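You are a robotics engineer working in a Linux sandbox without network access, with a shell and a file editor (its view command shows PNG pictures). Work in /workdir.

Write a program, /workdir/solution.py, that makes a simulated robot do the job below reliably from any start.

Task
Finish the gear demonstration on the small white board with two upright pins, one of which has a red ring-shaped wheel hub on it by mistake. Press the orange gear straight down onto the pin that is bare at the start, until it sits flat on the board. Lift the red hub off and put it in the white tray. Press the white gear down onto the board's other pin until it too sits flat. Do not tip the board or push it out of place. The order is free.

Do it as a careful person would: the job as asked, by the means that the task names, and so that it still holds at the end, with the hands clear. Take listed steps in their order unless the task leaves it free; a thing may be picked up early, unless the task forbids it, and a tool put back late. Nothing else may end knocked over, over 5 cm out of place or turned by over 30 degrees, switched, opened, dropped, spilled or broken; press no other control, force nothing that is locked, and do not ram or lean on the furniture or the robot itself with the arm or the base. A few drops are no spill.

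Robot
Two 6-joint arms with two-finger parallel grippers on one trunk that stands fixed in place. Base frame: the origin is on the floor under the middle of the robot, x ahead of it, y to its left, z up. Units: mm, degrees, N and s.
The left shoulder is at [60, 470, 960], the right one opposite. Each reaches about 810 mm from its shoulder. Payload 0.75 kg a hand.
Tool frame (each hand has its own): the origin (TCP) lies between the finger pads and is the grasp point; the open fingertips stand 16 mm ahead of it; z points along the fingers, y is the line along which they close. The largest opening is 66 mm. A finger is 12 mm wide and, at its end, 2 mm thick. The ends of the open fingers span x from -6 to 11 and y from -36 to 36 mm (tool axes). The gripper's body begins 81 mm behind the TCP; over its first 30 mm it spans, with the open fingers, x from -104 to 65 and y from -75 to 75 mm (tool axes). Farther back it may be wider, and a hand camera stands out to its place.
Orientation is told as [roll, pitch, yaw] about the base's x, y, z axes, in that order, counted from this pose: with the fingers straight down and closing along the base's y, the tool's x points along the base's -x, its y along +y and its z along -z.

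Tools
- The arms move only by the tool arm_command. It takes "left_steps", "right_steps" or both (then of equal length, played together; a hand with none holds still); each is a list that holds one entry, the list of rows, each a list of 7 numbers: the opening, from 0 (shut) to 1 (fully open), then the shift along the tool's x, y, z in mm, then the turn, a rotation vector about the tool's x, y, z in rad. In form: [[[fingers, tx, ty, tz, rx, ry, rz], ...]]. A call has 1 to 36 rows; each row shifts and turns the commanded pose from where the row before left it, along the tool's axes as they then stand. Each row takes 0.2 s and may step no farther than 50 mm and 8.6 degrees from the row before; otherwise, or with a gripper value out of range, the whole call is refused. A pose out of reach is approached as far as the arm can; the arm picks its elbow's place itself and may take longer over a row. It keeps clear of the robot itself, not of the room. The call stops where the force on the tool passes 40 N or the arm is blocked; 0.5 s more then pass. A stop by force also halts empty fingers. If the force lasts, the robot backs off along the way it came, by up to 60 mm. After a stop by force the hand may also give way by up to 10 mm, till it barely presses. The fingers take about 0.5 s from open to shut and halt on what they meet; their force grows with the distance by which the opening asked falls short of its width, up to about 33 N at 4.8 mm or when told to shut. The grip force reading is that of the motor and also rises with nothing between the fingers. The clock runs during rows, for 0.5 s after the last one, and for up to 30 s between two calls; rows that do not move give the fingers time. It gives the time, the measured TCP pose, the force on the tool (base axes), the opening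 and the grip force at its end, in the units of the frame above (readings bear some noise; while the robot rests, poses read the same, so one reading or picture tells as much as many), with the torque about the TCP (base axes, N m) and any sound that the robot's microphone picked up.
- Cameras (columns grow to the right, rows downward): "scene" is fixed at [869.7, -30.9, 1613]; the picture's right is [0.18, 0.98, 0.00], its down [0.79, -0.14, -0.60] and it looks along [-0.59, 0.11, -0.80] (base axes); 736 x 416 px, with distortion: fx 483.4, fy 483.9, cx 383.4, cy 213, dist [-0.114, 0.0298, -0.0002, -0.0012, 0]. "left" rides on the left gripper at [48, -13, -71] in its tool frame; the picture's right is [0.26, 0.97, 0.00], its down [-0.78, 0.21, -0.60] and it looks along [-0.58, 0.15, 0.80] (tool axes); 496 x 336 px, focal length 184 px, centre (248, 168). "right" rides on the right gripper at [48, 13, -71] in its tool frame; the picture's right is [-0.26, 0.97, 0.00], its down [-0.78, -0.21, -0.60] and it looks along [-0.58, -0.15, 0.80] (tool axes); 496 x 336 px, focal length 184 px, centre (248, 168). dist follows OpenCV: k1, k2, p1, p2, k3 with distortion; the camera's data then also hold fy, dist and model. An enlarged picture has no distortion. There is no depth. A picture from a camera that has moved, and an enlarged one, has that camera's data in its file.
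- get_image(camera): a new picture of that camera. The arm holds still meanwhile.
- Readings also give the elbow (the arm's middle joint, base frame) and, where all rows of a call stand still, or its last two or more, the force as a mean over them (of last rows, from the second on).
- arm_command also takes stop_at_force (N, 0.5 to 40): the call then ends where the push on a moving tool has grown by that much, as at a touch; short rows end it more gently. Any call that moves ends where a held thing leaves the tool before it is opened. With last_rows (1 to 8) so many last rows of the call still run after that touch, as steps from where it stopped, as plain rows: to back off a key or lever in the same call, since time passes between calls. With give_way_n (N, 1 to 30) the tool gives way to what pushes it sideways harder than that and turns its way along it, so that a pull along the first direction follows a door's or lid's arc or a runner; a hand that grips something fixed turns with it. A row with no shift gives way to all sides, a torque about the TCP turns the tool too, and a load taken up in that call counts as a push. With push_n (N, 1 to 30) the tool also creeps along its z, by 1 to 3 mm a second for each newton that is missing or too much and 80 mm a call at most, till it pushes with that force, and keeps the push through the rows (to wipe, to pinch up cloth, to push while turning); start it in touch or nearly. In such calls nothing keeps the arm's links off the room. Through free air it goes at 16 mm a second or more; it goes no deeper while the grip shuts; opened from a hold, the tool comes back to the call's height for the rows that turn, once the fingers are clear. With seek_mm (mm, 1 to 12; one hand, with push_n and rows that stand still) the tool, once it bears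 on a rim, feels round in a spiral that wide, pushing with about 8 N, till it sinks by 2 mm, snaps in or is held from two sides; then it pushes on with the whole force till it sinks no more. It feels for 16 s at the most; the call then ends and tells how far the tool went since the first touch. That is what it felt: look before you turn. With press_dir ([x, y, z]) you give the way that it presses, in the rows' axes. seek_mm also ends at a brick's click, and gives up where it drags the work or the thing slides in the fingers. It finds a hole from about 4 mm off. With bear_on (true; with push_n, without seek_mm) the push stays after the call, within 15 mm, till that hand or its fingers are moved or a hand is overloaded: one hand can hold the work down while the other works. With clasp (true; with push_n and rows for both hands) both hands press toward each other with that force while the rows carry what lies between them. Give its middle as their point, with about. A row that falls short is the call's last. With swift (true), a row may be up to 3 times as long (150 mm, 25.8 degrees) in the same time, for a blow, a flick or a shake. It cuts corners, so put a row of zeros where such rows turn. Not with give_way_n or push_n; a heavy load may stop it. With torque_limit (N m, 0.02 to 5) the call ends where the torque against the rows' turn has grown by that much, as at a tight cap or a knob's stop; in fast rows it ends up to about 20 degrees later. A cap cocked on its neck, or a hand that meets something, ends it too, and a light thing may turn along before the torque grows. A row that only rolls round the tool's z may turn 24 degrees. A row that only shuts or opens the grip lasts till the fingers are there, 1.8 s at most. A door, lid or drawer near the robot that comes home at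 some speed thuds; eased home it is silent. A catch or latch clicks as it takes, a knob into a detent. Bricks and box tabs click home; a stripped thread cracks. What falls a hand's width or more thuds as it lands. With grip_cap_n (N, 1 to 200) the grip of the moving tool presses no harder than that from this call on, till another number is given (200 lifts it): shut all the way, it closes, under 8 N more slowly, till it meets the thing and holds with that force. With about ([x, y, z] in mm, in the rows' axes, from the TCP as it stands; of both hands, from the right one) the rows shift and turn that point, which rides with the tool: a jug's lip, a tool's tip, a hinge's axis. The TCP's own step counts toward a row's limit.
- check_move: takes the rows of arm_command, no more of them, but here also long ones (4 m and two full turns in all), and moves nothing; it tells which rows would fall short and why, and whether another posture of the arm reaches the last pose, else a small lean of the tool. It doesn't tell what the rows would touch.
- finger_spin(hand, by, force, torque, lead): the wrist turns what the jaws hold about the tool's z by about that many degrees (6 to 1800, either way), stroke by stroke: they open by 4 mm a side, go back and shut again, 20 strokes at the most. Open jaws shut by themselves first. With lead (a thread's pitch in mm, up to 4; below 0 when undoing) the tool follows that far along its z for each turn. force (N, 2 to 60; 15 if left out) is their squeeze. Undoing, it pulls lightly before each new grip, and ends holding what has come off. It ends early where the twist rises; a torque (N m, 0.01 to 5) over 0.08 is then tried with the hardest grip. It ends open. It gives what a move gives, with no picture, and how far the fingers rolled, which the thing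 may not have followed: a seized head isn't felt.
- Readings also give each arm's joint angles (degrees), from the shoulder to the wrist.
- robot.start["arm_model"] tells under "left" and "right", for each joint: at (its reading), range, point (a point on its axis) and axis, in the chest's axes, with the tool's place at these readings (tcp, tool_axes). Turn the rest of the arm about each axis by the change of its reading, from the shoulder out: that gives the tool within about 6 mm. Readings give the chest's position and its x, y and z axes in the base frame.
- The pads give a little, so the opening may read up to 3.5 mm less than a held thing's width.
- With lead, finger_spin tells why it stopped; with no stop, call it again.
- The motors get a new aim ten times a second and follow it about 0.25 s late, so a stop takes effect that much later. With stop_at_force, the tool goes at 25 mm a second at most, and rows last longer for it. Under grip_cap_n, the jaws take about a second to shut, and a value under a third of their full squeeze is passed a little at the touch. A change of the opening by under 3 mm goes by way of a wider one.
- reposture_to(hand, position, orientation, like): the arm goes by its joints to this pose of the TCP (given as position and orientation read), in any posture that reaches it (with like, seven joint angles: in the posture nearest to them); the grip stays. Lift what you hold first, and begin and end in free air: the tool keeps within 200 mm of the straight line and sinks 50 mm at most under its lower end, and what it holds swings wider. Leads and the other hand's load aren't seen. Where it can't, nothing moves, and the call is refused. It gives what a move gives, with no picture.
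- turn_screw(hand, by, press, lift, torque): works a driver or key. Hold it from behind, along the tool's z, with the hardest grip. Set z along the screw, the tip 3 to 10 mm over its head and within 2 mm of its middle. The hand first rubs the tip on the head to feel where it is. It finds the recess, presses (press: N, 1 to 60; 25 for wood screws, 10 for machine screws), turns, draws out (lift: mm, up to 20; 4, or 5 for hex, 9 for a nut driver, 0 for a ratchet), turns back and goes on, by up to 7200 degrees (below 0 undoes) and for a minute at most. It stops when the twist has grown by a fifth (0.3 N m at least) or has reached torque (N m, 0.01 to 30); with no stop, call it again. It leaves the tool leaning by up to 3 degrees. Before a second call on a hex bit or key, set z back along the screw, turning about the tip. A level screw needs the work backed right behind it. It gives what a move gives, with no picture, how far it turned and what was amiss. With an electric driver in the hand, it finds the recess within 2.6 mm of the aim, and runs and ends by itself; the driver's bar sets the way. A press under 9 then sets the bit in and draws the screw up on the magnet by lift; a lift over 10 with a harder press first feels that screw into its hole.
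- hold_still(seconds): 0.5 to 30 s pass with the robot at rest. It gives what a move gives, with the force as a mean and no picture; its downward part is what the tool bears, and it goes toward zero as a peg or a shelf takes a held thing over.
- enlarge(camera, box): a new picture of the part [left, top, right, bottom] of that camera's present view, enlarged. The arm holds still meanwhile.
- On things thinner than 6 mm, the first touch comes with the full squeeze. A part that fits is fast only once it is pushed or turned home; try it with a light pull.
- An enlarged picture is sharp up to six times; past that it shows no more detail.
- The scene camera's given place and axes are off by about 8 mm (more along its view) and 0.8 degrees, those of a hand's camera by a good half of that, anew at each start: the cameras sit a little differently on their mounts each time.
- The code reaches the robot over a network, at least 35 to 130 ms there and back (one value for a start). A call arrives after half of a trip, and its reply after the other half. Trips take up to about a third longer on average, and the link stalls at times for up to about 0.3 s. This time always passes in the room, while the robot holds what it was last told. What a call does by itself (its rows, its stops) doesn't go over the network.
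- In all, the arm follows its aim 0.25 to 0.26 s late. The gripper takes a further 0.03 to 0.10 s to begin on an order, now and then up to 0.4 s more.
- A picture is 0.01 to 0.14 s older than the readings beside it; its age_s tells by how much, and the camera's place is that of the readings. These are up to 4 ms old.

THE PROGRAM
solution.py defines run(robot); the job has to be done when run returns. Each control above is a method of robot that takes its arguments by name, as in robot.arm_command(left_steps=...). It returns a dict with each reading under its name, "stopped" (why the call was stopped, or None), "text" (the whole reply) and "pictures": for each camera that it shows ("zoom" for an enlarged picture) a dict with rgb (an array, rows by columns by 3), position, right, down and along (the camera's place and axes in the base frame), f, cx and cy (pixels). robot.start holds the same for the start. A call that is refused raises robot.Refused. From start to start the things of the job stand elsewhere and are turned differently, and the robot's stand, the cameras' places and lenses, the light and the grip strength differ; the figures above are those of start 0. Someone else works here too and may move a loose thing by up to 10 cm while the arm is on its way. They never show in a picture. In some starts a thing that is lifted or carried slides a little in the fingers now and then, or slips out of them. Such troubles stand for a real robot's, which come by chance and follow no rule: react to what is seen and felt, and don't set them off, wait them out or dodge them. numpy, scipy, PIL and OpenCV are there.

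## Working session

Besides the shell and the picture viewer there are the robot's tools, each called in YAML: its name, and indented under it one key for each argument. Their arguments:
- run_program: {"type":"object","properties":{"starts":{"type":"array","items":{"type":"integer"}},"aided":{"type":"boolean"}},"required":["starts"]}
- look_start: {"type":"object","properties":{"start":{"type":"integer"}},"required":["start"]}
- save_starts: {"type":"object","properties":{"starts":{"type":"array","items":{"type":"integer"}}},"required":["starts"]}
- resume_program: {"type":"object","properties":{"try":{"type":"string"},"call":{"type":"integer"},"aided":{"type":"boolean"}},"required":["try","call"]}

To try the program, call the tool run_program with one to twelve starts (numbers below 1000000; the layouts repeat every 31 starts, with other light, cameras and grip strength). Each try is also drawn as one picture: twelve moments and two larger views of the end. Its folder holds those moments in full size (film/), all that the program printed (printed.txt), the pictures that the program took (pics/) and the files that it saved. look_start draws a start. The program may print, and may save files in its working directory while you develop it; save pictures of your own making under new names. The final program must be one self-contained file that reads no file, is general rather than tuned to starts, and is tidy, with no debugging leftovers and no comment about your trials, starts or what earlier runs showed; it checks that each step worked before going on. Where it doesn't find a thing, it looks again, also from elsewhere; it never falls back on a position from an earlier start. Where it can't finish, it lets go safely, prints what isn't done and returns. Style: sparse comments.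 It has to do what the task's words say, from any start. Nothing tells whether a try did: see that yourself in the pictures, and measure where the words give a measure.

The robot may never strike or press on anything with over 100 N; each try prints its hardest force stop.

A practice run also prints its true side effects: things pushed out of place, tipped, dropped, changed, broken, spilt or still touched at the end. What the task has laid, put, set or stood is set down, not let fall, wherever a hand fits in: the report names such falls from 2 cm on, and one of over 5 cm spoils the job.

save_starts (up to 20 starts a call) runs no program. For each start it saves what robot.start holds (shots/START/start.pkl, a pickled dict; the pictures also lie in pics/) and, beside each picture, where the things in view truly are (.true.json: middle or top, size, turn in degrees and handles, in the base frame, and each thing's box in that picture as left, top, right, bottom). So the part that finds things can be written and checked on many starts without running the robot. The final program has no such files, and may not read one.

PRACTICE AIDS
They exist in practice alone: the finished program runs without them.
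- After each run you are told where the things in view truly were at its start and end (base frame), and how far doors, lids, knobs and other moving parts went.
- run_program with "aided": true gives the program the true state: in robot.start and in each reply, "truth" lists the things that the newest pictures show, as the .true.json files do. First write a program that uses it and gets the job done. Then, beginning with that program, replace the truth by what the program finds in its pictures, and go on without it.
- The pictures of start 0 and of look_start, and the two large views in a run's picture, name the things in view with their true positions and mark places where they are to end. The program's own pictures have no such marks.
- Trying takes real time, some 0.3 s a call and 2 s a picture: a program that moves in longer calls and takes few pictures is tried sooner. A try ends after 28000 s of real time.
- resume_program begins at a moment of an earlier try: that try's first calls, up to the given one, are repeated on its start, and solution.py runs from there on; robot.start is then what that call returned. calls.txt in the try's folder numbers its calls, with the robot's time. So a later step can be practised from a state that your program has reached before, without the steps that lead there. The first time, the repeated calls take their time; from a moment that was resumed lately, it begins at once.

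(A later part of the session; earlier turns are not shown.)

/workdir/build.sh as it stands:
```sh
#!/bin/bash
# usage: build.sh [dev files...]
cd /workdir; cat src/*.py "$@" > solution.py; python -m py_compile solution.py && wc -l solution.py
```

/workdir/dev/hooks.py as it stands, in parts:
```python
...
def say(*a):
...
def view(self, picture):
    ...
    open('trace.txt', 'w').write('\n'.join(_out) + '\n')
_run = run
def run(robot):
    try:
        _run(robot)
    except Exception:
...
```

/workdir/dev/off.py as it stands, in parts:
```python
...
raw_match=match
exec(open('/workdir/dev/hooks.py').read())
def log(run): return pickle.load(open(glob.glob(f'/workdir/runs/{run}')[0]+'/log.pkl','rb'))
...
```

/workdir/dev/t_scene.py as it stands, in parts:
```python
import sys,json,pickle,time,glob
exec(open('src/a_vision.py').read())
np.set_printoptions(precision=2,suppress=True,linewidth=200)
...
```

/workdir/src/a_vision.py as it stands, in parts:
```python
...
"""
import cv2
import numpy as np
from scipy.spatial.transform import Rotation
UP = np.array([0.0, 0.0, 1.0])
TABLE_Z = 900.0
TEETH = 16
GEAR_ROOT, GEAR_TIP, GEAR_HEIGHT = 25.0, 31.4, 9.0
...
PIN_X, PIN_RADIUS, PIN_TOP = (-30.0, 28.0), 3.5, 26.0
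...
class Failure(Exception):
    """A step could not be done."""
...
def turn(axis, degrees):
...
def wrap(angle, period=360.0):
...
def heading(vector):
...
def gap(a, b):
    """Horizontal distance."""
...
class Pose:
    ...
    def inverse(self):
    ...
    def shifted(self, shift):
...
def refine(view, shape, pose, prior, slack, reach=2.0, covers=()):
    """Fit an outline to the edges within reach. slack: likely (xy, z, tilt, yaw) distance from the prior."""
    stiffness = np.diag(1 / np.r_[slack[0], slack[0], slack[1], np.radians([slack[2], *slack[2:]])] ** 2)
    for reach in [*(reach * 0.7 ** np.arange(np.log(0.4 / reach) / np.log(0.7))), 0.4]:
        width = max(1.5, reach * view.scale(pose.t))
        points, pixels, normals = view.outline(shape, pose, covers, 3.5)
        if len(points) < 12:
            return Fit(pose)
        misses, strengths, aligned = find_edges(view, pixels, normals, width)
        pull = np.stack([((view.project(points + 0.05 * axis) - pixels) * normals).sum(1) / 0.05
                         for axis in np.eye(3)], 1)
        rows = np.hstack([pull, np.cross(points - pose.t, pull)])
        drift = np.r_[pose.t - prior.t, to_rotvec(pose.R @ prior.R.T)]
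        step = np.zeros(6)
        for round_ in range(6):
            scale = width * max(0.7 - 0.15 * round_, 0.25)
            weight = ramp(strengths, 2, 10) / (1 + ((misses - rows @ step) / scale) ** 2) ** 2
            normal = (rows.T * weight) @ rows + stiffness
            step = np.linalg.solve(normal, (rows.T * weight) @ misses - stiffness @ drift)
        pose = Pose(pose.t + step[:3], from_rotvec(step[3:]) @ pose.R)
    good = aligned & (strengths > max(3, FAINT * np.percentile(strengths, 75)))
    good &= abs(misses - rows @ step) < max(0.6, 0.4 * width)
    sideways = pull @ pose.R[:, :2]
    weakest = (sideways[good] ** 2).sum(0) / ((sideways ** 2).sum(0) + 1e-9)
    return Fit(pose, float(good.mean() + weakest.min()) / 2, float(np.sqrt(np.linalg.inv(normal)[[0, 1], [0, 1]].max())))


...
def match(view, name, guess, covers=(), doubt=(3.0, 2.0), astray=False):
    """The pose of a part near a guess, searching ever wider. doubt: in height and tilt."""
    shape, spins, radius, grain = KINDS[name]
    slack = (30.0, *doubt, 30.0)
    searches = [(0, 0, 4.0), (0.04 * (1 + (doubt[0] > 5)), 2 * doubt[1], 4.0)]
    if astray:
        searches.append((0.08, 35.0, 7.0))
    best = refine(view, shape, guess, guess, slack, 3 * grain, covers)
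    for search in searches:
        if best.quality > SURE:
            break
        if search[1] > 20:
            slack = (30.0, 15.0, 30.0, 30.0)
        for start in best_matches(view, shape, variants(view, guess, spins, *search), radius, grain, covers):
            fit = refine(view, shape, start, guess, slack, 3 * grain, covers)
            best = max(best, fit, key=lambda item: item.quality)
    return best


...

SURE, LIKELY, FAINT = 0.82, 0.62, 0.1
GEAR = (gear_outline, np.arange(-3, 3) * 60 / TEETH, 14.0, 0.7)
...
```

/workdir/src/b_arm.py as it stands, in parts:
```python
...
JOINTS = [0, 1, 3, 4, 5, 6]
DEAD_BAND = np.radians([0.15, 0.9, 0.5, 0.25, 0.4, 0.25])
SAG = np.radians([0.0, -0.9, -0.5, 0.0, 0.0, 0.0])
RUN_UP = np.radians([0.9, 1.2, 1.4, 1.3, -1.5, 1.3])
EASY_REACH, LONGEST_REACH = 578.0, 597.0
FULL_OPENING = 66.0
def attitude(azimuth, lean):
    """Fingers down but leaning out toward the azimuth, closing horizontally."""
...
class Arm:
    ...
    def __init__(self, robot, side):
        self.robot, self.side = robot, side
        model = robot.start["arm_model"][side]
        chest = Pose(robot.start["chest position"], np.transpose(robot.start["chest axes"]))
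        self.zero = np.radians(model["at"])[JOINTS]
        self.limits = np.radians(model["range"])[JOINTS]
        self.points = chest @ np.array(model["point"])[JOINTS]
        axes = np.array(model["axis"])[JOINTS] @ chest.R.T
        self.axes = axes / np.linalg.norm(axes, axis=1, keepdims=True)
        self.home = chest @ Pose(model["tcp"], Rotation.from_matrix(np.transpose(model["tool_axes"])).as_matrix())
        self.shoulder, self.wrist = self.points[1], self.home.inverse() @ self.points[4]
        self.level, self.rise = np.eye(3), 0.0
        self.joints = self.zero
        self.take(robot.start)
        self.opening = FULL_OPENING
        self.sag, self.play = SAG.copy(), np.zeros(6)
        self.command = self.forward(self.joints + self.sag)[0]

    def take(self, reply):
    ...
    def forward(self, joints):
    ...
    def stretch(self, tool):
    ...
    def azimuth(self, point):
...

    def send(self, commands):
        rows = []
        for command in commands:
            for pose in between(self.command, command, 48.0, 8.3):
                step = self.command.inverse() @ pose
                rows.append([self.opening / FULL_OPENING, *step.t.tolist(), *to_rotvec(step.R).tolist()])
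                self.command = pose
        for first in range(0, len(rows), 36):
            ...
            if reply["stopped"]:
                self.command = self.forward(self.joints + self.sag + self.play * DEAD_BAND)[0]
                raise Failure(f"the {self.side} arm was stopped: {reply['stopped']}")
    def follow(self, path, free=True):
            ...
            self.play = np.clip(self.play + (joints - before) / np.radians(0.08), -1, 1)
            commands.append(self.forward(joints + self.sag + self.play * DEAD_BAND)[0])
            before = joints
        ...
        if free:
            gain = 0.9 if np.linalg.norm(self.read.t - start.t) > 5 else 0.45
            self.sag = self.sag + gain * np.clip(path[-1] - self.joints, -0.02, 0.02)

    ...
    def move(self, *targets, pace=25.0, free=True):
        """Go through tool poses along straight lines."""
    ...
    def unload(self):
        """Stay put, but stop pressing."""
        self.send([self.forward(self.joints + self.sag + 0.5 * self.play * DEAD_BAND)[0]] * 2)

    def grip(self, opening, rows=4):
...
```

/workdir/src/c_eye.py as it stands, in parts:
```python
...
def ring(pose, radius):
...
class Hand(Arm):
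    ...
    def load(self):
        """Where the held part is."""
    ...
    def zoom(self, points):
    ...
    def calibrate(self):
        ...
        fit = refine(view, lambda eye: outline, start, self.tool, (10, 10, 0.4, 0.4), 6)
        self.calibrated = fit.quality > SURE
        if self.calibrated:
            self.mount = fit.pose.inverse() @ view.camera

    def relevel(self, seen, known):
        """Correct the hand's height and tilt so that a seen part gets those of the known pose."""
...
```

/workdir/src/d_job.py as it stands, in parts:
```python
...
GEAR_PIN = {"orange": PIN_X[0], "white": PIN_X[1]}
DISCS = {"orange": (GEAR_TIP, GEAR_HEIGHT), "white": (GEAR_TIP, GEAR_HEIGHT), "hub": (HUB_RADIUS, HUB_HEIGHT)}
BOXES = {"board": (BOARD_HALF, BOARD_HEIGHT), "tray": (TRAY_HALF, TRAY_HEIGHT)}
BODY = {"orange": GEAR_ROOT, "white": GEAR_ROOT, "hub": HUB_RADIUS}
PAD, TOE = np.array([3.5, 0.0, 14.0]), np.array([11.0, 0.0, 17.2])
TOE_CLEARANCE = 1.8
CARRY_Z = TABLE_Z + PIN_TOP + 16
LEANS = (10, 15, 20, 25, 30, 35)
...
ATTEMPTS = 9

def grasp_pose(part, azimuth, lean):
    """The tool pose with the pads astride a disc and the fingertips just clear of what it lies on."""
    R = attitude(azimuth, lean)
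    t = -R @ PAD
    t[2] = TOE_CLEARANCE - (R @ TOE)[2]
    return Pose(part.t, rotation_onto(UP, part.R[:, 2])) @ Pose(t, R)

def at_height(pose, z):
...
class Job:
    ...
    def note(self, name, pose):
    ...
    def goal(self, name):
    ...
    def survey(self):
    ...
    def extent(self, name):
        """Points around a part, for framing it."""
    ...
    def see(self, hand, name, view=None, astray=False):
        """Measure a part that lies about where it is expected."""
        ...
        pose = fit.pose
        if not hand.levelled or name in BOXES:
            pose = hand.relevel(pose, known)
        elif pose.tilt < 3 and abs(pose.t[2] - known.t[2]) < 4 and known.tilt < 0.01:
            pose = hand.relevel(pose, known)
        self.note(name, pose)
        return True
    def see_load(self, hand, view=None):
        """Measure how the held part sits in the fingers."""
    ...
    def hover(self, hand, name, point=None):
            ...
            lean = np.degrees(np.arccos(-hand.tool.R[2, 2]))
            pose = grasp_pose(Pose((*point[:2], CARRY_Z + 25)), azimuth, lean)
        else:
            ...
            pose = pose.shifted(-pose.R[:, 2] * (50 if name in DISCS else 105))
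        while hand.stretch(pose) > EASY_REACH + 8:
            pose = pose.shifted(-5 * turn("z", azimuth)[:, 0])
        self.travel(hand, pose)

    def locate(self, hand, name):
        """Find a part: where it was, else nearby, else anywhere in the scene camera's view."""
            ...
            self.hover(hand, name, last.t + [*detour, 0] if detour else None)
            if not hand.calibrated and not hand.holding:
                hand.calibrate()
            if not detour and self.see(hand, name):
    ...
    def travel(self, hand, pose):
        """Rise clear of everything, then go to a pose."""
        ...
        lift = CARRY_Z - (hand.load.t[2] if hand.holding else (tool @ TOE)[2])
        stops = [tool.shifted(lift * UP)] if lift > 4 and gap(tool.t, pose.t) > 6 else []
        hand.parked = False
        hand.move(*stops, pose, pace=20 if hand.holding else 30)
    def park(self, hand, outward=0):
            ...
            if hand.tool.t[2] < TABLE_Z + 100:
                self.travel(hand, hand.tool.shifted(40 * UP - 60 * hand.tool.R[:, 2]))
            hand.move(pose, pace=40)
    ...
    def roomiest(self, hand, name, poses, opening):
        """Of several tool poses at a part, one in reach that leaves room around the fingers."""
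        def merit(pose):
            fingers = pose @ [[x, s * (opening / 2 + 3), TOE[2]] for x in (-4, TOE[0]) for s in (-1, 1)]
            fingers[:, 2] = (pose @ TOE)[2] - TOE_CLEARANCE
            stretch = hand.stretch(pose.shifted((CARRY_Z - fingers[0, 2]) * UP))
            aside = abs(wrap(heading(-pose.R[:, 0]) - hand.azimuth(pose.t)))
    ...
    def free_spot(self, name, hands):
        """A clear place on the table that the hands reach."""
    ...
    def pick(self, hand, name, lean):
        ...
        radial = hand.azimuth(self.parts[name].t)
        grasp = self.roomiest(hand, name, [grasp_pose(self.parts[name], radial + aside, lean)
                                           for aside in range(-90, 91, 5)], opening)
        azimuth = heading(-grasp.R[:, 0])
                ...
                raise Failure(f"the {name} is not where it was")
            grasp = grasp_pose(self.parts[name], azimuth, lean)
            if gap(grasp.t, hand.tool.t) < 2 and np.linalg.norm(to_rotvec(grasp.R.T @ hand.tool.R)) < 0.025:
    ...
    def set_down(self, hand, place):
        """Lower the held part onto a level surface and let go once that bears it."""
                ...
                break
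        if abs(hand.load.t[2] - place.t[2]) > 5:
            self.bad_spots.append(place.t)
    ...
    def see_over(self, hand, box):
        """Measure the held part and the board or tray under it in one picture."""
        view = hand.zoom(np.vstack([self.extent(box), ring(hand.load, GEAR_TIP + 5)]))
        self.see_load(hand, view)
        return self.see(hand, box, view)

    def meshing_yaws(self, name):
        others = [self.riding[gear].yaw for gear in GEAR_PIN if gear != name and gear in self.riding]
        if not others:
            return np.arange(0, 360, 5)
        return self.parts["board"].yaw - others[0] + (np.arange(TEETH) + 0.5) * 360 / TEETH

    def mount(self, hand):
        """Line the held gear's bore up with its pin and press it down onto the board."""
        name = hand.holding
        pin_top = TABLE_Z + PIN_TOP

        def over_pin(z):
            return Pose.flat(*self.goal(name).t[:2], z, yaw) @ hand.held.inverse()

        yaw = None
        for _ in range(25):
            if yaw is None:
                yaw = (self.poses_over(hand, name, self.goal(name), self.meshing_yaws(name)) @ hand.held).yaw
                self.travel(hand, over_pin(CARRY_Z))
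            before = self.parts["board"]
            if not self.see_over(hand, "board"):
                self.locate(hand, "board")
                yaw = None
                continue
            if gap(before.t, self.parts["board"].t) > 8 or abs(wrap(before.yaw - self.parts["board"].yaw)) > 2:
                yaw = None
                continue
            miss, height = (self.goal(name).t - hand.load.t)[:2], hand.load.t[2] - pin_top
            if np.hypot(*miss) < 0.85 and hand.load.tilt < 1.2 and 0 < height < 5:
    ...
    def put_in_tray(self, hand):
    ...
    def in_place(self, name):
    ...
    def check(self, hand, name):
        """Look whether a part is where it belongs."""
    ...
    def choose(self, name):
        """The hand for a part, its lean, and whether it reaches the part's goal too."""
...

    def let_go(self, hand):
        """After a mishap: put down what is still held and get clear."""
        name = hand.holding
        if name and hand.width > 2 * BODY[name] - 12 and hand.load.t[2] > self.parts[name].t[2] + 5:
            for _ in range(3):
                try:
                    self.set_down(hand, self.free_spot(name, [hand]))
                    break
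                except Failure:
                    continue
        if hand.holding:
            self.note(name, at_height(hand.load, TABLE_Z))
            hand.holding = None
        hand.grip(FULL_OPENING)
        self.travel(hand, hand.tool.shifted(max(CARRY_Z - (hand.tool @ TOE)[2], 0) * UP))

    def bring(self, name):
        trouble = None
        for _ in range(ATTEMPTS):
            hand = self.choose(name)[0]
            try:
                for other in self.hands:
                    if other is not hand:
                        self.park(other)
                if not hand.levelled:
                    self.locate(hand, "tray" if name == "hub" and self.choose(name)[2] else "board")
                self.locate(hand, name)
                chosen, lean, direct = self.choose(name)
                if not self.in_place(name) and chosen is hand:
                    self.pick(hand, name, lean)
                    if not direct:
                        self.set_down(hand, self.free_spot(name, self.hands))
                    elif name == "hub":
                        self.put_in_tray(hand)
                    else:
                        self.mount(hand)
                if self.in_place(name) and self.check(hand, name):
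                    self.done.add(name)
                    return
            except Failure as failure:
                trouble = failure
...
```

View /workdir/out/a.png

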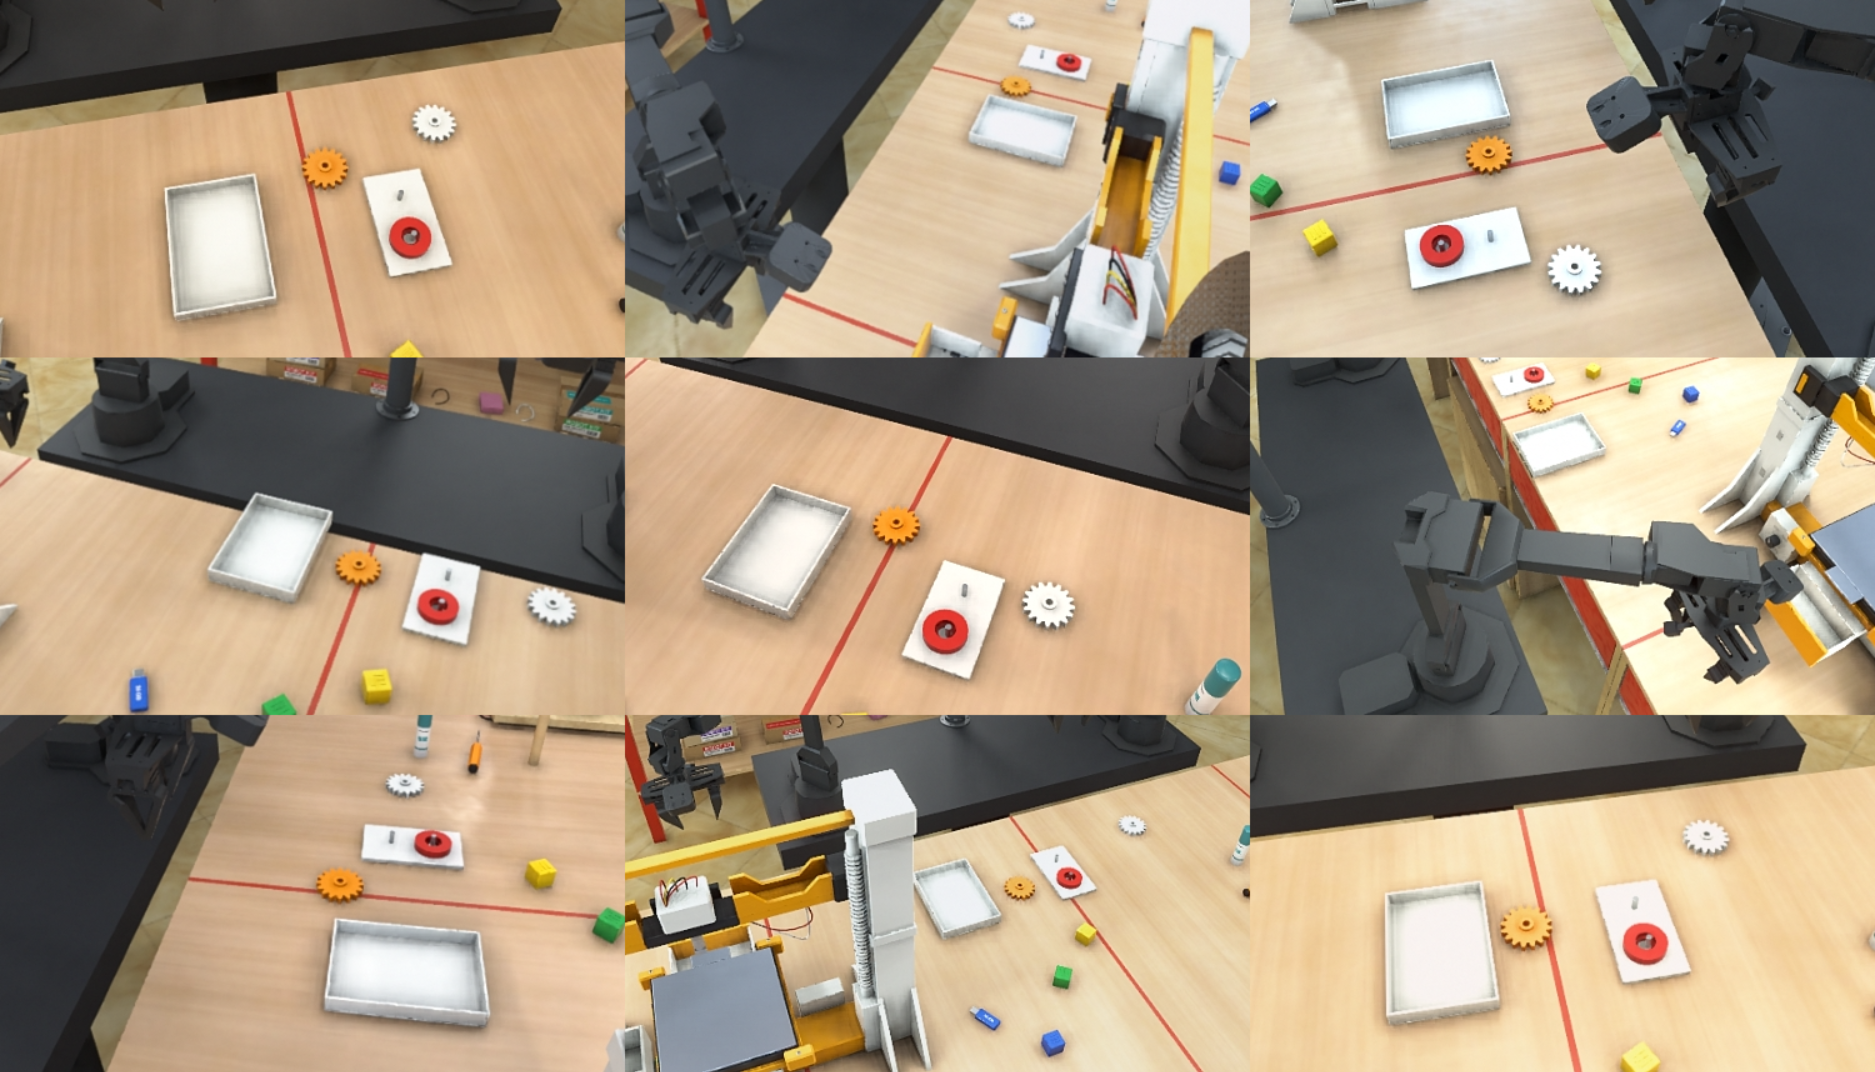

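```bash
cd /workdir && cp -r src src_v1 && python - <<'E'
def sub(p,a,b,n=1):
    s=open(p).read(); assert s.count(a)>=1,(p,a); assert n!=1 or s.count(a)==1,(p,a,s.count(a)); open(p,'w').write(s.replace(a,b))
A='src/b_arm.py'
sub(A,'''DEAD_BAND = np.radians([0.15, 0.9, 0.5, 0.25, 0.4, 0.25])
SAG = np.radians([0.0, -0.9, -0.5, 0.0, 0.0, 0.0])
RUN_UP = np.radians([0.9, 1.2, 1.4, 1.3, -1.5, 1.3])''','''DEAD_BAND = np.radians([0.15, 1.3, 0.5, 0.17, 0.25, 0.2])
SAG = np.radians([0.0, -1.7, -0.7, 0.0, 0.0, 0.0])
RUN_UP = np.radians([0.9, 0.8, 1.4, 1.3, -1.5, 1.3])''')
sub(A,'''        self.sag, self.play = SAG.copy(), np.zeros(6)
        self.command = self.forward(self.joints + self.sag)[0]
''','''        self.drift, self.play = np.zeros(6), np.zeros(6)
        self.command = self.aim(self.joints, self.play)
''')
sub(A,'''    def send(self, commands):
''','''    def pulled_in(self, tool, reach):
        for _ in range(200):
            if self.stretch(tool) <= reach:
                break
            tool = tool.shifted(-3 * turn("z", self.azimuth(tool.t))[:, 0])
        return tool

    def aim(self, joints, play):
        """The command that brings the joints to these angles; play: the way each last turned."""
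        lever = np.ones(6)
        lever[1] = gap(self.forward(joints)[0].t, self.shoulder) / 600
        return self.forward(joints + self.drift + lever * (SAG + play * DEAD_BAND))[0]

    def send(self, commands):
''')
sub(A,'self.command = self.forward(self.joints + self.sag + self.play * DEAD_BAND)[0]','self.command = self.aim(self.joints, self.play)')
sub(A,'commands.append(self.forward(joints + self.sag + self.play * DEAD_BAND)[0])','commands.append(self.aim(joints, self.play))')
sub(A,'self.sag = self.sag + gain','self.drift = self.drift + gain')
sub(A,'gain = 0.9 if','gain = 0.7 if')
sub(A,'self.send([self.forward(self.joints + self.sag + 0.5 * self.play * DEAD_BAND)[0]] * 2)','self.send([self.aim(self.joints, 0.5 * self.play)] * 2)')
C='src/c_eye.py'
sub(C,'''        self.calibrated = fit.quality > SURE
        if self.calibrated:
            self.mount = fit.pose.inverse() @ view.camera
''','''        if fit.quality > LIKELY:
            self.mount = fit.pose.inverse() @ view.camera
            self.calibrated = True
''')
V='src/a_vision.py'
sub(V,'''    best = refine(view, shape, guess, guess, slack, 3 * grain, covers)
''','''    best = max((refine(view, shape, guess, guess, slack, reach, covers) for reach in (grain, 3 * grain)),
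               key=lambda item: item.quality)
''')
sub(V,'SURE, LIKELY, FAINT = 0.82, 0.62, 0.1','SURE, LIKELY = 0.8, 0.66')
sub(V,'FAINT * np','0.1 * np')
J='src/d_job.py'
sub(J,'''TOE_CLEARANCE = 1.8
CARRY_Z = TABLE_Z + PIN_TOP + 16''','''BITE = 7.2
CARRY_Z = TABLE_Z + PIN_TOP + 13''')
sub(J,'''def grasp_pose(part, azimuth, lean):
    """The tool pose with the pads astride a disc and the fingertips just clear of what it lies on."""
    R = attitude(azimuth, lean)
    t = -R @ PAD
    t[2] = TOE_CLEARANCE - (R @ TOE)[2]
''','''def grasp_pose(part, azimuth, lean, height=GEAR_HEIGHT):
    """The tool pose with the pads astride a disc and the fingertips just clear of what it lies on."""
    R = attitude(azimuth, lean)
    t = -R @ PAD
    t[2] = height - BITE - (R @ TOE)[2]
''')
sub(J,'''        if not hand.levelled or name in BOXES:
            pose = hand.relevel(pose, known)
        elif pose.tilt < 3 and abs(pose.t[2] - known.t[2]) < 4 and known.tilt < 0.01:
            pose = hand.relevel(pose, known)
''','''        flat = pose.tilt < 3 and abs(pose.t[2] - known.t[2]) < 4 and known.tilt < 0.01
        if name == "tray":
            pose = at_height(pose, TABLE_Z)
        elif flat or name == "board" or not hand.levelled:
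            pose = hand.relevel(pose, known)
''')
sub(J,'''            pose = grasp_pose(Pose((*point[:2], CARRY_Z + 25)), azimuth, lean)''','''            pose = grasp_pose(Pose((*point[:2], CARRY_Z + 4)), azimuth, lean)''')
sub(J,'''        while hand.stretch(pose) > EASY_REACH + 8:
            pose = pose.shifted(-5 * turn("z", azimuth)[:, 0])
        self.travel(hand, pose)
''','''        self.travel(hand, hand.pulled_in(pose, EASY_REACH + 8))
''')
sub(J,'''            if not hand.calibrated and not hand.holding:
''','''            if not hand.calibrated and not hand.levelled:
''')
sub(J,'''        stops = [tool.shifted(lift * UP)] if lift > 4 and gap(tool.t, pose.t) > 6 else []
''','''        stops = [hand.pulled_in(tool.shifted(lift * UP), LONGEST_REACH)] * (lift > 4 and gap(tool.t, pose.t) > 6)
''')
sub(J,'''                self.travel(hand, hand.tool.shifted(40 * UP - 60 * hand.tool.R[:, 2]))''','''                self.travel(hand, hand.pulled_in(hand.tool.shifted(40 * UP - 60 * hand.tool.R[:, 2]), EASY_REACH))''')
sub(J,'''(pose @ TOE)[2] - TOE_CLEARANCE
''','''(pose @ TOE)[2] + BITE - DISCS[name][1]
''')
sub(J,'''        grasp = self.roomiest(hand, name, [grasp_pose(self.parts[name], radial + aside, lean)
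''','''        grasp = self.roomiest(hand, name, [grasp_pose(self.parts[name], radial + aside, lean, DISCS[name][1])
''')
sub(J,'grasp = grasp_pose(self.parts[name], azimuth, lean)','grasp = grasp_pose(self.parts[name], azimuth, lean, DISCS[name][1])')
sub(J,'if abs(hand.load.t[2] - place.t[2]) > 5:','if abs(hand.load.t[2] - place.t[2]) > (10 if place.t[2] > TABLE_Z else 6):')
sub(J,'''        view = hand.zoom(np.vstack([self.extent(box), ring(hand.load, GEAR_TIP + 5)]))
        self.see_load(hand, view)
        return self.see(hand, box, view)

    def meshing_yaws(self, name):
        others = [self.riding[gear].yaw for gear in GEAR_PIN if gear != name and gear in self.riding]
        if not others:
            return np.arange(0, 360, 5)
        return self.parts["board"].yaw - others[0] + (np.arange(TEETH) + 0.5) * 360 / TEETH
''','''        view = hand.zoom(np.vstack([self.extent(box), ring(hand.load, GEAR_TIP + 5)]))
        self.see_load(hand, view)
        for gear in self.mounted():
            # A gear is surer to find than the plain edges of the board, so it leads the search.
            if box == "board" and self.see(hand, gear, view):
                self.parts[box] = self.parts[box].shifted((self.parts[gear].t - self.goal(gear).t) * [1, 1, 0])
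                self.note(gear, self.parts[gear])
        return self.see(hand, box, view)

    def mounted(self):
        return [gear for gear in GEAR_PIN if gear in self.done]

    def mounting_yaws(self, hand):
        """Yaws of the held gear at which its teeth mesh and it leaves an end of the board in view."""
        board, yaws = self.parts["board"], np.arange(0, 360, 5)
        for gear in self.mounted():
            yaws = 2 * board.yaw - self.parts[gear].yaw + (np.arange(TEETH) + 0.5) * 360 / TEETH
        outward = heading(self.goal(hand.holding).t - board.t)
        ahead = heading(-hand.held.inverse().R[:, 0])
        return [yaw for yaw in yaws if abs(wrap(yaw + ahead - outward)) > 24]
''')
sub(J,'self.meshing_yaws(name)','self.mounting_yaws(hand)')
sub(J,'''            if not self.see_over(hand, "board"):
                self.locate(hand, "board")
                yaw = None
                continue
''','''            if not self.see_over(hand, "board"):
                misses += 1
                if misses > 3:
                    raise Failure("the board cannot be made out under the gear")
                self.locate(hand, "board")
                yaw = None
                continue
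''')
sub(J,'''        yaw = None
        for _ in range(25):''','''        yaw, misses = None, 0
        for _ in range(25):''')
s=open(J).read()
i=s.index('    def let_go(self, hand):')
s=s[:i]+'''    def let_go(self, hand):
        """After a mishap: put down what is still held and get clear."""
        name = hand.holding
        if name and hand.width > 2 * BODY[name] - 12 and hand.load.t[2] > self.parts[name].t[2] + 5:
            for _ in range(3):
                with suppress(Failure):
                    self.set_down(hand, self.free_spot(name, [hand]))
                    break
        if hand.holding:
            self.note(name, at_height(hand.load, TABLE_Z))
            hand.holding = None
        with suppress(Failure):
            hand.grip(FULL_OPENING)
        with suppress(Failure):
            lift = max(CARRY_Z - (hand.tool @ TOE)[2], 0)
            hand.move(hand.pulled_in(hand.tool.shifted(lift * UP), LONGEST_REACH), pace=10)

    def attempt(self, hand, name):
        """Take a part to its goal, or to where the other hand reaches it."""
        for other in self.hands:
            if other is not hand:
                self.park(other)
        if not hand.levelled and not any(other.levelled for other in self.hands):
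            self.locate(hand, "board")
        self.locate(hand, name)
        chosen, lean, direct = self.choose(name)
        if not self.in_place(name) and chosen is hand:
            self.pick(hand, name, lean)
            if not direct:
                self.set_down(hand, self.free_spot(name, self.hands))
            elif name == "hub":
                self.put_in_tray(hand)
            else:
                self.mount(hand)
        return self.in_place(name) and self.check(hand, name)

    def bring(self, name):
        trouble = f"the {name} does not stay in place"
        for _ in range(ATTEMPTS):
            hand = self.choose(name)[0]
            try:
                if self.attempt(hand, name):
                    self.note(name, at_height(self.parts[name], self.goal(name).t[2]))
                    self.done.add(name)
                    return
            except Failure as failure:
                trouble = failure
                self.let_go(hand)
        raise Failure(trouble)


def run(robot):
    job = Job(robot)
    steps = {"orange": "the orange gear is not on its pin", "hub": "the red hub is not in the tray",
             "white": "the white gear is not on its pin"}
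    try:
        job.survey()
        for name in steps:
            job.bring(name)
    except (Failure, robot.Refused) as failure:
        print("Gave up:", failure)
    for hand in job.hands:
        with suppress(Failure, robot.Refused):
            job.park(hand)
    print("Not done: " + "; ".join(text for name, text in steps.items() if name not in job.done)
          if len(job.done) < len(steps) else "Done: both gears sit on their pins and the hub is in the tray.")
'''
open(J,'w').write(s)
sub(V,'import cv2\n','from contextlib import suppress\n\nimport cv2\n')
H='dev/hooks.py'
sub(H,'''_run = run
def run(robot):
    try:
''','''_last = {}
def truth(reply):
    T = reply.get('truth') or []
    T = T.get('things', []) if isinstance(T, dict) else T
    for t in T:
        if t['name'] in ('gear board', 'sorting tray', 'wheel hub', 'bored gear'):
            k = t['name']; v = (*t['centre'], t['yaw'], t.get('tilt'))
            if k == 'bored gear':
                if v not in _last.setdefault(k, []): _last[k].append(v); say('       TRUE gear', v)
            elif _last.get(k) != v:
                _last[k] = v; say('       TRUE', k, v)
class Spy:
    def __init__(self, r): self.r = r; truth(r.start)
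    def __getattr__(self, n):
        f = getattr(self.r, n)
        if n not in ('arm_command', 'get_image', 'enlarge'): return f
        def g(**k):
            reply = f(**k); truth(reply)
            for w in ('thud', 'click', 'slip', 'left the', 'sound'):
                if w in reply.get('text', ''): say('!! TEXT', reply['text'][-300:].replace('\\n', ' | ')); break
            return reply
        return g
_run = run
def run(robot):
    robot = Spy(robot)
    try:
''')
E
./build.sh dev/hooks.py
```

```text
1261 solution.py
```

run_program:
  starts: [1,3,22,13]
  aided: true

```text
start 1: the program ran to its end; ended at 5 s after 3 calls; force stops 0; side effects: none; picture: runs/011_start1/film.png
truly, at the start (base frame, mm): bored gear middle [379.0, -4.0, 904.0], turned -139.0 degrees; first gear pin top [485.0, 70.0, 908.0], turned -90.0 degrees; wheel hub middle [543.0, 66.0, 913.0], turned 0.0 degrees; white sorting tray top [505.0, -170.0, 903.0], turned 0.0 degrees; bored gear middle [457.0, 235.0, 904.0], turned -24.0 degrees; second gear pin top [543.0, 70.0, 908.0], turned -90.0 degrees; sorting tray middle [505.0, -170.0, 911.0], turned 0.0 degrees; gear board middle [515.0, 70.0, 913.0], turned 0.0 degrees; second island drawer middle [436.0, 251.0, 784.0], slid to 0.0 (shut 0.0, open 312.0); third island drawer middle [436.0, -333.0, 784.0], slid to 0.0 (shut 0.0, open 312.0); glue stick middle [590.0, 350.0, 948.0], turned 0.0 degrees
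truly, at the end (base frame, mm): bored gear middle [379.0, -4.0, 904.0], turned -139.0 degrees; first gear pin top [485.0, 70.0, 908.0], turned -90.0 degrees; wheel hub middle [543.0, 66.0, 913.0], turned 0.0 degrees; white sorting tray top [505.0, -170.0, 903.0], turned 0.0 degrees; bored gear middle [457.0, 235.0, 904.0], turned -24.0 degrees; second gear pin top [543.0, 70.0, 908.0], turned -90.0 degrees; glue stick middle [590.0, 350.0, 948.0], turned 0.0 degrees; third island drawer middle [436.0, -333.0, 784.0], slid to 0.0 (shut 0.0, open 312.0); sorting tray middle [505.0, -170.0, 911.0], turned 0.0 degrees; second island drawer middle [436.0, 251.0, 784.0], slid to 0.0 (shut 0.0, open 312.0); hex driver middle [690.0, 370.0, 910.0], turned 80.0 degrees; gear board middle [515.0, 70.0, 913.0], turned 0.0 degrees; third pull-out board middle [478.0, -333.0, 681.0], slid to 0.0 (shut 0.0, open 300.0)
truly, parts that move: second island drawer slides from 0 (shut) to 312 (open) mm: 0 at the start, 0 to 0 on the way, 0 at the end; third island drawer slides from 0 (shut) to 312 (open) mm: 0 at the start, 0 to 0 on the way, 0 at the end; white printer model dial turns from 0 (shut) to 60 (open) degrees: -0 at the start, -0 to -0 on the way, -0 at the end; third pull-out board slides from 0 (shut) to 300 (open) mm: 0 at the start, 0 to 0 on the way, 0 at the end
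t.t + [*detour, 0] if detour else None)
    ~~~~~~~~~~^^^^^^^^^^^^^^^^^^^^^^^^^^^^^^^^^^^^^^^^^^^^^^^^^^^^^^^
  File "solution.py", line 847, in hover
    self.travel(hand, hand.pulled_in(pose, EASY_REACH + 8))
    ~~~~~~~~~~~^^^^^^^^^^^^^^^^^^^^^^^^^^^^^^^^^^^^^^^^^^^^
  File "solution.py", line 880, in travel
    stops = [hand.pulled_in(tool.shifted(lift * UP), LONGEST_REACH)] * (lift > 4 and gap(tool.t, pose.t) > 6)
            ~~~~~~~~~~~~~~~~~~~~~~~~~~~~~~~~~~~~~~~~~~~~~~~~~~~~~~~~~^~~~~~~~~~~~~~~~~~~~~~~~~~~~~~~~~~~~~~~~
TypeError: can't multiply sequence by non-int of type 'numpy.bool'

start 3: the program ran to its end; ended at 5 s after 3 calls; force stops 0; side effects: none; picture: runs/011_start3/film.png
truly, at the start (base frame, mm): bored gear middle [351.0, 79.0, 904.0], turned -68.0 degrees; first gear pin top [450.0, 105.0, 908.0], turned -90.0 degrees; wheel hub middle [508.0, 101.0, 913.0], turned 0.0 degrees; white sorting tray top [470.0, -135.0, 903.0], turned 0.0 degrees; bored gear middle [481.0, 249.0, 904.0], turned 7.0 degrees; second gear pin top [508.0, 105.0, 908.0], turned -90.0 degrees; sorting tray middle [470.0, -135.0, 911.0], turned 0.0 degrees; gear board middle [480.0, 105.0, 913.0], turned 0.0 degrees; third island drawer middle [436.0, -233.0, 784.0], slid to 0.0 (shut 0.0, open 312.0); second island drawer middle [436.0, 351.0, 784.0], slid to 0.0 (shut 0.0, open 312.0); printed cube middle [650.0, 55.0, 914.0], turned 25.0 degrees; glue stick middle [590.0, 450.0, 948.0], turned 0.0 degrees
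truly, at the end (base frame, mm): bored gear middle [351.0, 79.0, 904.0], turned -68.0 degrees; first gear pin top [450.0, 105.0, 908.0], turned -90.0 degrees; wheel hub middle [508.0, 101.0, 913.0], turned 0.0 degrees; white sorting tray top [470.0, -135.0, 903.0], turned 0.0 degrees; bored gear middle [481.0, 249.0, 904.0], turned 7.0 degrees; second gear pin top [508.0, 105.0, 908.0], turned -90.0 degrees; glue stick middle [590.0, 450.0, 948.0], turned 0.0 degrees; second island drawer middle [436.0, 351.0, 784.0], slid to 0.0 (shut 0.0, open 312.0); white printer model dial middle [615.0, -475.0, 940.0], turned to -0.0 degrees (shut 0.0, open 60.0); sorting tray middle [470.0, -135.0, 911.0], turned 0.0 degrees; third island drawer middle [436.0, -233.0, 784.0], slid to 0.0 (shut 0.0, open 312.0); gear board middle [480.0, 105.0, 913.0], turned 0.0 degrees; hex driver middle [690.0, 470.0, 910.0], turned 80.0 degrees; white printer bed carriage middle [673.0, -625.0, 1021.0], slid to -0.0 (shut -50.0, open 30.0); white printer build plate middle [673.0, -625.0, 1057.0], turned -90.0 degrees
truly, parts that move: third island drawer slides from 0 (shut) to 312 (open) mm: 0 at the start, 0 to 0 on the way, 0 at the end; second island drawer slides from 0 (shut) to 312 (open) mm: 0 at the start, 0 to 0 on the way, 0 at the end; second pull-out board slides from 0 (shut) to 300 (open) mm: 0 at the start, 0 to 0 on the way, 0 at the end; white printer model dial turns from 0 (shut) to 60 (open) degrees: -0 at the start, -0 to -0 on the way, -0 at the end; white printer bed carriage slides from -50 (shut) to 30 (open) mm: -0 at the start, -0 to -0 on the way, -0 at the end
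t.t + [*detour, 0] if detour else None)
    ~~~~~~~~~~^^^^^^^^^^^^^^^^^^^^^^^^^^^^^^^^^^^^^^^^^^^^^^^^^^^^^^^
  File "solution.py", line 847, in hover
    self.travel(hand, hand.pulled_in(pose, EASY_REACH + 8))
    ~~~~~~~~~~~^^^^^^^^^^^^^^^^^^^^^^^^^^^^^^^^^^^^^^^^^^^^
  File "solution.py", line 880, in travel
    stops = [hand.pulled_in(tool.shifted(lift * UP), LONGEST_REACH)] * (lift > 4 and gap(tool.t, pose.t) > 6)
            ~~~~~~~~~~~~~~~~~~~~~~~~~~~~~~~~~~~~~~~~~~~~~~~~~~~~~~~~~^~~~~~~~~~~~~~~~~~~~~~~~~~~~~~~~~~~~~~~~
TypeError: can't multiply sequence by non-int of type 'numpy.bool'

start 22: the program ran to its end; ended at 6 s after 3 calls; force stops 0; side effects: none; picture: runs/011_start22/film.png
truly, at the start (base frame, mm): bored gear middle [539.0, -178.0, 904.0], turned 5.0 degrees; first gear pin top [500.0, -72.0, 908.0], turned -90.0 degrees; wheel hub middle [558.0, -74.0, 913.0], turned 0.0 degrees; white sorting tray top [520.0, -312.0, 903.0], turned 0.0 degrees; bored gear middle [458.0, 151.0, 904.0], turned -121.0 degrees; second gear pin top [558.0, -72.0, 908.0], turned -90.0 degrees; gear board middle [530.0, -72.0, 913.0], turned 0.0 degrees; second island drawer middle [486.0, 201.0, 784.0], slid to 0.0 (shut 0.0, open 312.0); fourth island drawer middle [486.0, -968.0, 784.0], slid to 0.0 (shut 0.0, open 312.0); white printer home button middle [605.0, -973.0, 939.0], slid to -0.0 (shut 0.0, open 3.0); white printer model dial middle [665.0, -625.0, 940.0], turned to -0.0 degrees (shut 0.0, open 60.0); white printer load and eject button middle [605.0, -1010.0, 939.0], slid to -0.0 (shut 0.0, open 3.0); white printer bed carriage middle [723.0, -775.0, 1021.0], slid to -0.0 (shut -50.0, open 30.0); white printer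 build plate middle [723.0, -775.0, 1057.0], turned -90.0 degrees; glue stick middle [640.0, 300.0, 948.0], turned 0.0 degrees
truly, at the end (base frame, mm): bored gear middle [539.0, -178.0, 904.0], turned 5.0 degrees; first gear pin top [500.0, -72.0, 908.0], turned -90.0 degrees; wheel hub middle [558.0, -74.0, 913.0], turned 0.0 degrees; white sorting tray top [520.0, -312.0, 903.0], turned 0.0 degrees; bored gear middle [458.0, 151.0, 904.0], turned -121.0 degrees; second gear pin top [558.0, -72.0, 908.0], turned -90.0 degrees; sorting tray middle [520.0, -312.0, 911.0], turned 0.0 degrees; third island drawer middle [486.0, -383.0, 784.0], slid to 0.0 (shut 0.0, open 312.0); glue stick middle [640.0, 300.0, 948.0], turned 0.0 degrees; second island drawer middle [486.0, 201.0, 784.0], slid to 0.0 (shut 0.0, open 312.0); gear board middle [530.0, -72.0, 913.0], turned 0.0 degrees
truly, parts that move: second island drawer slides from 0 (shut) to 312 (open) mm: 0 at the start, 0 to 0 on the way, 0 at the end; fourth island drawer slides from 0 (shut) to 312 (open) mm: 0 at the start, 0 to 0 on the way, 0 at the end; white printer home button slides from 0 (shut) to 3 (open) mm: -0 at the start, -0 to -0 on the way, -0 at the end; white printer model dial turns from 0 (shut) to 60 (open) degrees: -0 at the start, -0 to -0 on the way, -0 at the end; white printer load and eject button slides from 0 (shut) to 3 (open) mm: -0 at the start, -0 to -0 on the way, -0 at the end; white printer bed carriage slides from -50 (shut) to 30 (open) mm: -0 at the start, -0 to -0 on the way, -0 at the end; third island drawer slides from 0 (shut) to 312 (open) mm: 0 at the start, 0 to 0 on the way, 0 at the end
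t.t + [*detour, 0] if detour else None)
    ~~~~~~~~~~^^^^^^^^^^^^^^^^^^^^^^^^^^^^^^^^^^^^^^^^^^^^^^^^^^^^^^^
  File "solution.py", line 847, in hover
    self.travel(hand, hand.pulled_in(pose, EASY_REACH + 8))
    ~~~~~~~~~~~^^^^^^^^^^^^^^^^^^^^^^^^^^^^^^^^^^^^^^^^^^^^
  File "solution.py", line 880, in travel
    stops = [hand.pulled_in(tool.shifted(lift * UP), LONGEST_REACH)] * (lift > 4 and gap(tool.t, pose.t) > 6)
            ~~~~~~~~~~~~~~~~~~~~~~~~~~~~~~~~~~~~~~~~~~~~~~~~~~~~~~~~~^~~~~~~~~~~~~~~~~~~~~~~~~~~~~~~~~~~~~~~~
TypeError: can't multiply sequence by non-int of type 'numpy.bool'

start 13: the program ran to its end; ended at 5 s after 3 calls; force stops 0; side effects: none; picture: runs/011_start13/film.png
truly, at the start (base frame, mm): bored gear middle [471.0, 52.0, 904.0], turned -11.0 degrees; first gear pin top [542.0, 170.0, 908.0], turned -90.0 degrees; wheel hub middle [600.0, 166.0, 913.0], turned 0.0 degrees; white sorting tray top [562.0, -70.0, 903.0], turned 0.0 degrees; bored gear middle [519.0, 268.0, 904.0], turned 48.0 degrees; second gear pin top [600.0, 170.0, 908.0], turned -90.0 degrees; sorting tray middle [562.0, -70.0, 911.0], turned 0.0 degrees; third island drawer middle [436.0, -233.0, 784.0], slid to 0.0 (shut 0.0, open 312.0); gear board middle [572.0, 170.0, 913.0], turned 0.0 degrees; second island drawer middle [436.0, 351.0, 784.0], slid to 0.0 (shut 0.0, open 312.0); glue stick middle [590.0, 450.0, 948.0], turned 0.0 degrees
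truly, at the end (base frame, mm): bored gear middle [471.0, 52.0, 904.0], turned -11.0 degrees; first gear pin top [542.0, 170.0, 908.0], turned -90.0 degrees; wheel hub middle [600.0, 166.0, 913.0], turned 0.0 degrees; white sorting tray top [562.0, -70.0, 903.0], turned 0.0 degrees; bored gear middle [519.0, 268.0, 904.0], turned 48.0 degrees; second gear pin top [600.0, 170.0, 908.0], turned -90.0 degrees; glue stick middle [590.0, 450.0, 948.0], turned 0.0 degrees; second island drawer middle [436.0, 351.0, 784.0], slid to 0.0 (shut 0.0, open 312.0); white printer model dial middle [615.0, -475.0, 940.0], turned to -0.0 degrees (shut 0.0, open 60.0); third island drawer middle [436.0, -233.0, 784.0], slid to 0.0 (shut 0.0, open 312.0); gear board middle [572.0, 170.0, 913.0], turned 0.0 degrees; hex driver middle [690.0, 470.0, 910.0], turned 80.0 degrees; white printer bed carriage middle [673.0, -625.0, 1021.0], slid to -0.0 (shut -50.0, open 30.0); white printer build plate middle [673.0, -625.0, 1057.0], turned -90.0 degrees; white printer gantry middle [658.0, -625.0, 1232.0], slid to -0.0 (shut -100.0, open 10.0); second pull-out board middle [478.0, 351.0, 681.0], slid to 0.0 (shut 0.0, open 300.0)
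truly, parts that move: third island drawer slides from 0 (shut) to 312 (open) mm: 0 at the start, 0 to 0 on the way, 0 at the end; second island drawer slides from 0 (shut) to 312 (open) mm: 0 at the start, 0 to 0 on the way, 0 at the end; second pull-out board slides from 0 (shut) to 300 (open) mm: 0 at the start, 0 to 0 on the way, 0 at the end; white printer bed carriage slides from -50 (shut) to 30 (open) mm: -0 at the start, -0 to -0 on the way, -0 at the end; white printer gantry slides from -100 (shut) to 10 (open) mm: -0 at the start, -0 to -0 on the way, -0 at the end; white printer model dial turns from 0 (shut) to 60 (open) degrees: -0 at the start, -0 to -0 on the way, -0 at the end
t.t + [*detour, 0] if detour else None)
    ~~~~~~~~~~^^^^^^^^^^^^^^^^^^^^^^^^^^^^^^^^^^^^^^^^^^^^^^^^^^^^^^^
  File "solution.py", line 847, in hover
    self.travel(hand, hand.pulled_in(pose, EASY_REACH + 8))
    ~~~~~~~~~~~^^^^^^^^^^^^^^^^^^^^^^^^^^^^^^^^^^^^^^^^^^^^
  File "solution.py", line 880, in travel
    stops = [hand.pulled_in(tool.shifted(lift * UP), LONGEST_REACH)] * (lift > 4 and gap(tool.t, pose.t) > 6)
            ~~~~~~~~~~~~~~~~~~~~~~~~~~~~~~~~~~~~~~~~~~~~~~~~~~~~~~~~~^~~~~~~~~~~~~~~~~~~~~~~~~~~~~~~~~~~~~~~~
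TypeError: can't multiply sequence by non-int of type 'numpy.bool'
```

```bash
cd /workdir && python - <<'E'
p='src/d_job.py'; s=open(p).read()
s=s.replace('''        stops = [hand.pulled_in(tool.shifted(lift * UP), LONGEST_REACH)] * (lift > 4 and gap(tool.t, pose.t) > 6)
''','''        raised = hand.pulled_in(tool.shifted(lift * UP), LONGEST_REACH)
        stops = [raised] if lift > 4 and gap(tool.t, pose.t) > 6 else []
''')
open(p,'w').write(s)
E
./build.sh dev/hooks.py; rm -rf runs/011_*
```

```text
1262 solution.py
```

run_program:
  starts: [3]
  aided: true

```text
start 3: the program ran to its end; ended at 207 s after 101 calls; force stops 0; side effects: none; picture: runs/012_start3/film.png
truly, at the start (base frame, mm): bored gear middle [351.0, 79.0, 904.0], turned -68.0 degrees; first gear pin top [450.0, 105.0, 908.0], turned -90.0 degrees; wheel hub middle [508.0, 101.0, 913.0], turned 0.0 degrees; white sorting tray top [470.0, -135.0, 903.0], turned 0.0 degrees; bored gear middle [481.0, 249.0, 904.0], turned 7.0 degrees; second gear pin top [508.0, 105.0, 908.0], turned -90.0 degrees; sorting tray middle [470.0, -135.0, 911.0], turned 0.0 degrees; gear board middle [480.0, 105.0, 913.0], turned 0.0 degrees; third island drawer middle [436.0, -233.0, 784.0], slid to 0.0 (shut 0.0, open 312.0); second island drawer middle [436.0, 351.0, 784.0], slid to 0.0 (shut 0.0, open 312.0); printed cube middle [650.0, 55.0, 914.0], turned 25.0 degrees; glue stick middle [590.0, 450.0, 948.0], turned 0.0 degrees
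truly, at the end (base frame, mm): bored gear middle [445.0, 100.0, 912.0], turned -38.0 degrees; first gear pin top [445.0, 100.0, 908.0], turned -89.0 degrees; wheel hub middle [466.0, -135.0, 908.0], turned -29.0 degrees; white sorting tray top [470.0, -135.0, 903.0], turned 0.0 degrees; bored gear middle [503.0, 101.0, 912.0], turned -9.0 degrees; second gear pin top [503.0, 101.0, 908.0], turned -89.0 degrees; glue stick middle [590.0, 450.0, 948.0], turned 0.0 degrees; white printer model dial middle [615.0, -475.0, 940.0], turned to -0.0 degrees (shut 0.0, open 60.0); sorting tray middle [470.0, -135.0, 911.0], turned 0.0 degrees; third island drawer middle [436.0, -233.0, 784.0], slid to 0.0 (shut 0.0, open 312.0); gear board middle [475.0, 101.0, 913.0], turned 1.0 degrees; hex driver middle [690.0, 470.0, 910.0], turned 80.0 degrees; white printer bed carriage middle [673.0, -625.0, 1021.0], slid to -0.0 (shut -50.0, open 30.0); white printer build plate middle [673.0, -625.0, 1057.0], turned -90.0 degrees
truly, parts that move: third island drawer slides from 0 (shut) to 312 (open) mm: 0 at the start, 0 to 0 on the way, 0 at the end; second island drawer slides from 0 (shut) to 312 (open) mm: 0 at the start, 0 to 0 on the way, 0 at the end; second pull-out board slides from 0 (shut) to 300 (open) mm: 0 at the start, 0 to 0 on the way, 0 at the end; white printer model dial turns from 0 (shut) to 60 (open) degrees: -0 at the start, -0 to -0 on the way, -0 at the end; white printer bed carriage slides from -50 (shut) to 30 (open) mm: -0 at the start, -0 to -0 on the way, -0 at the end; wheel hub rib slides from 0 (shut) to 2 (open) mm: -0 at the start, -0 to -0 on the way, -0 at the end; third pull-out board slides from 0 (shut) to 300 (open) mm: 0 at the start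, 0 to 0 on the way, 0 at the end
Done: both gears sit on their pins and the hub is in the tray.
```

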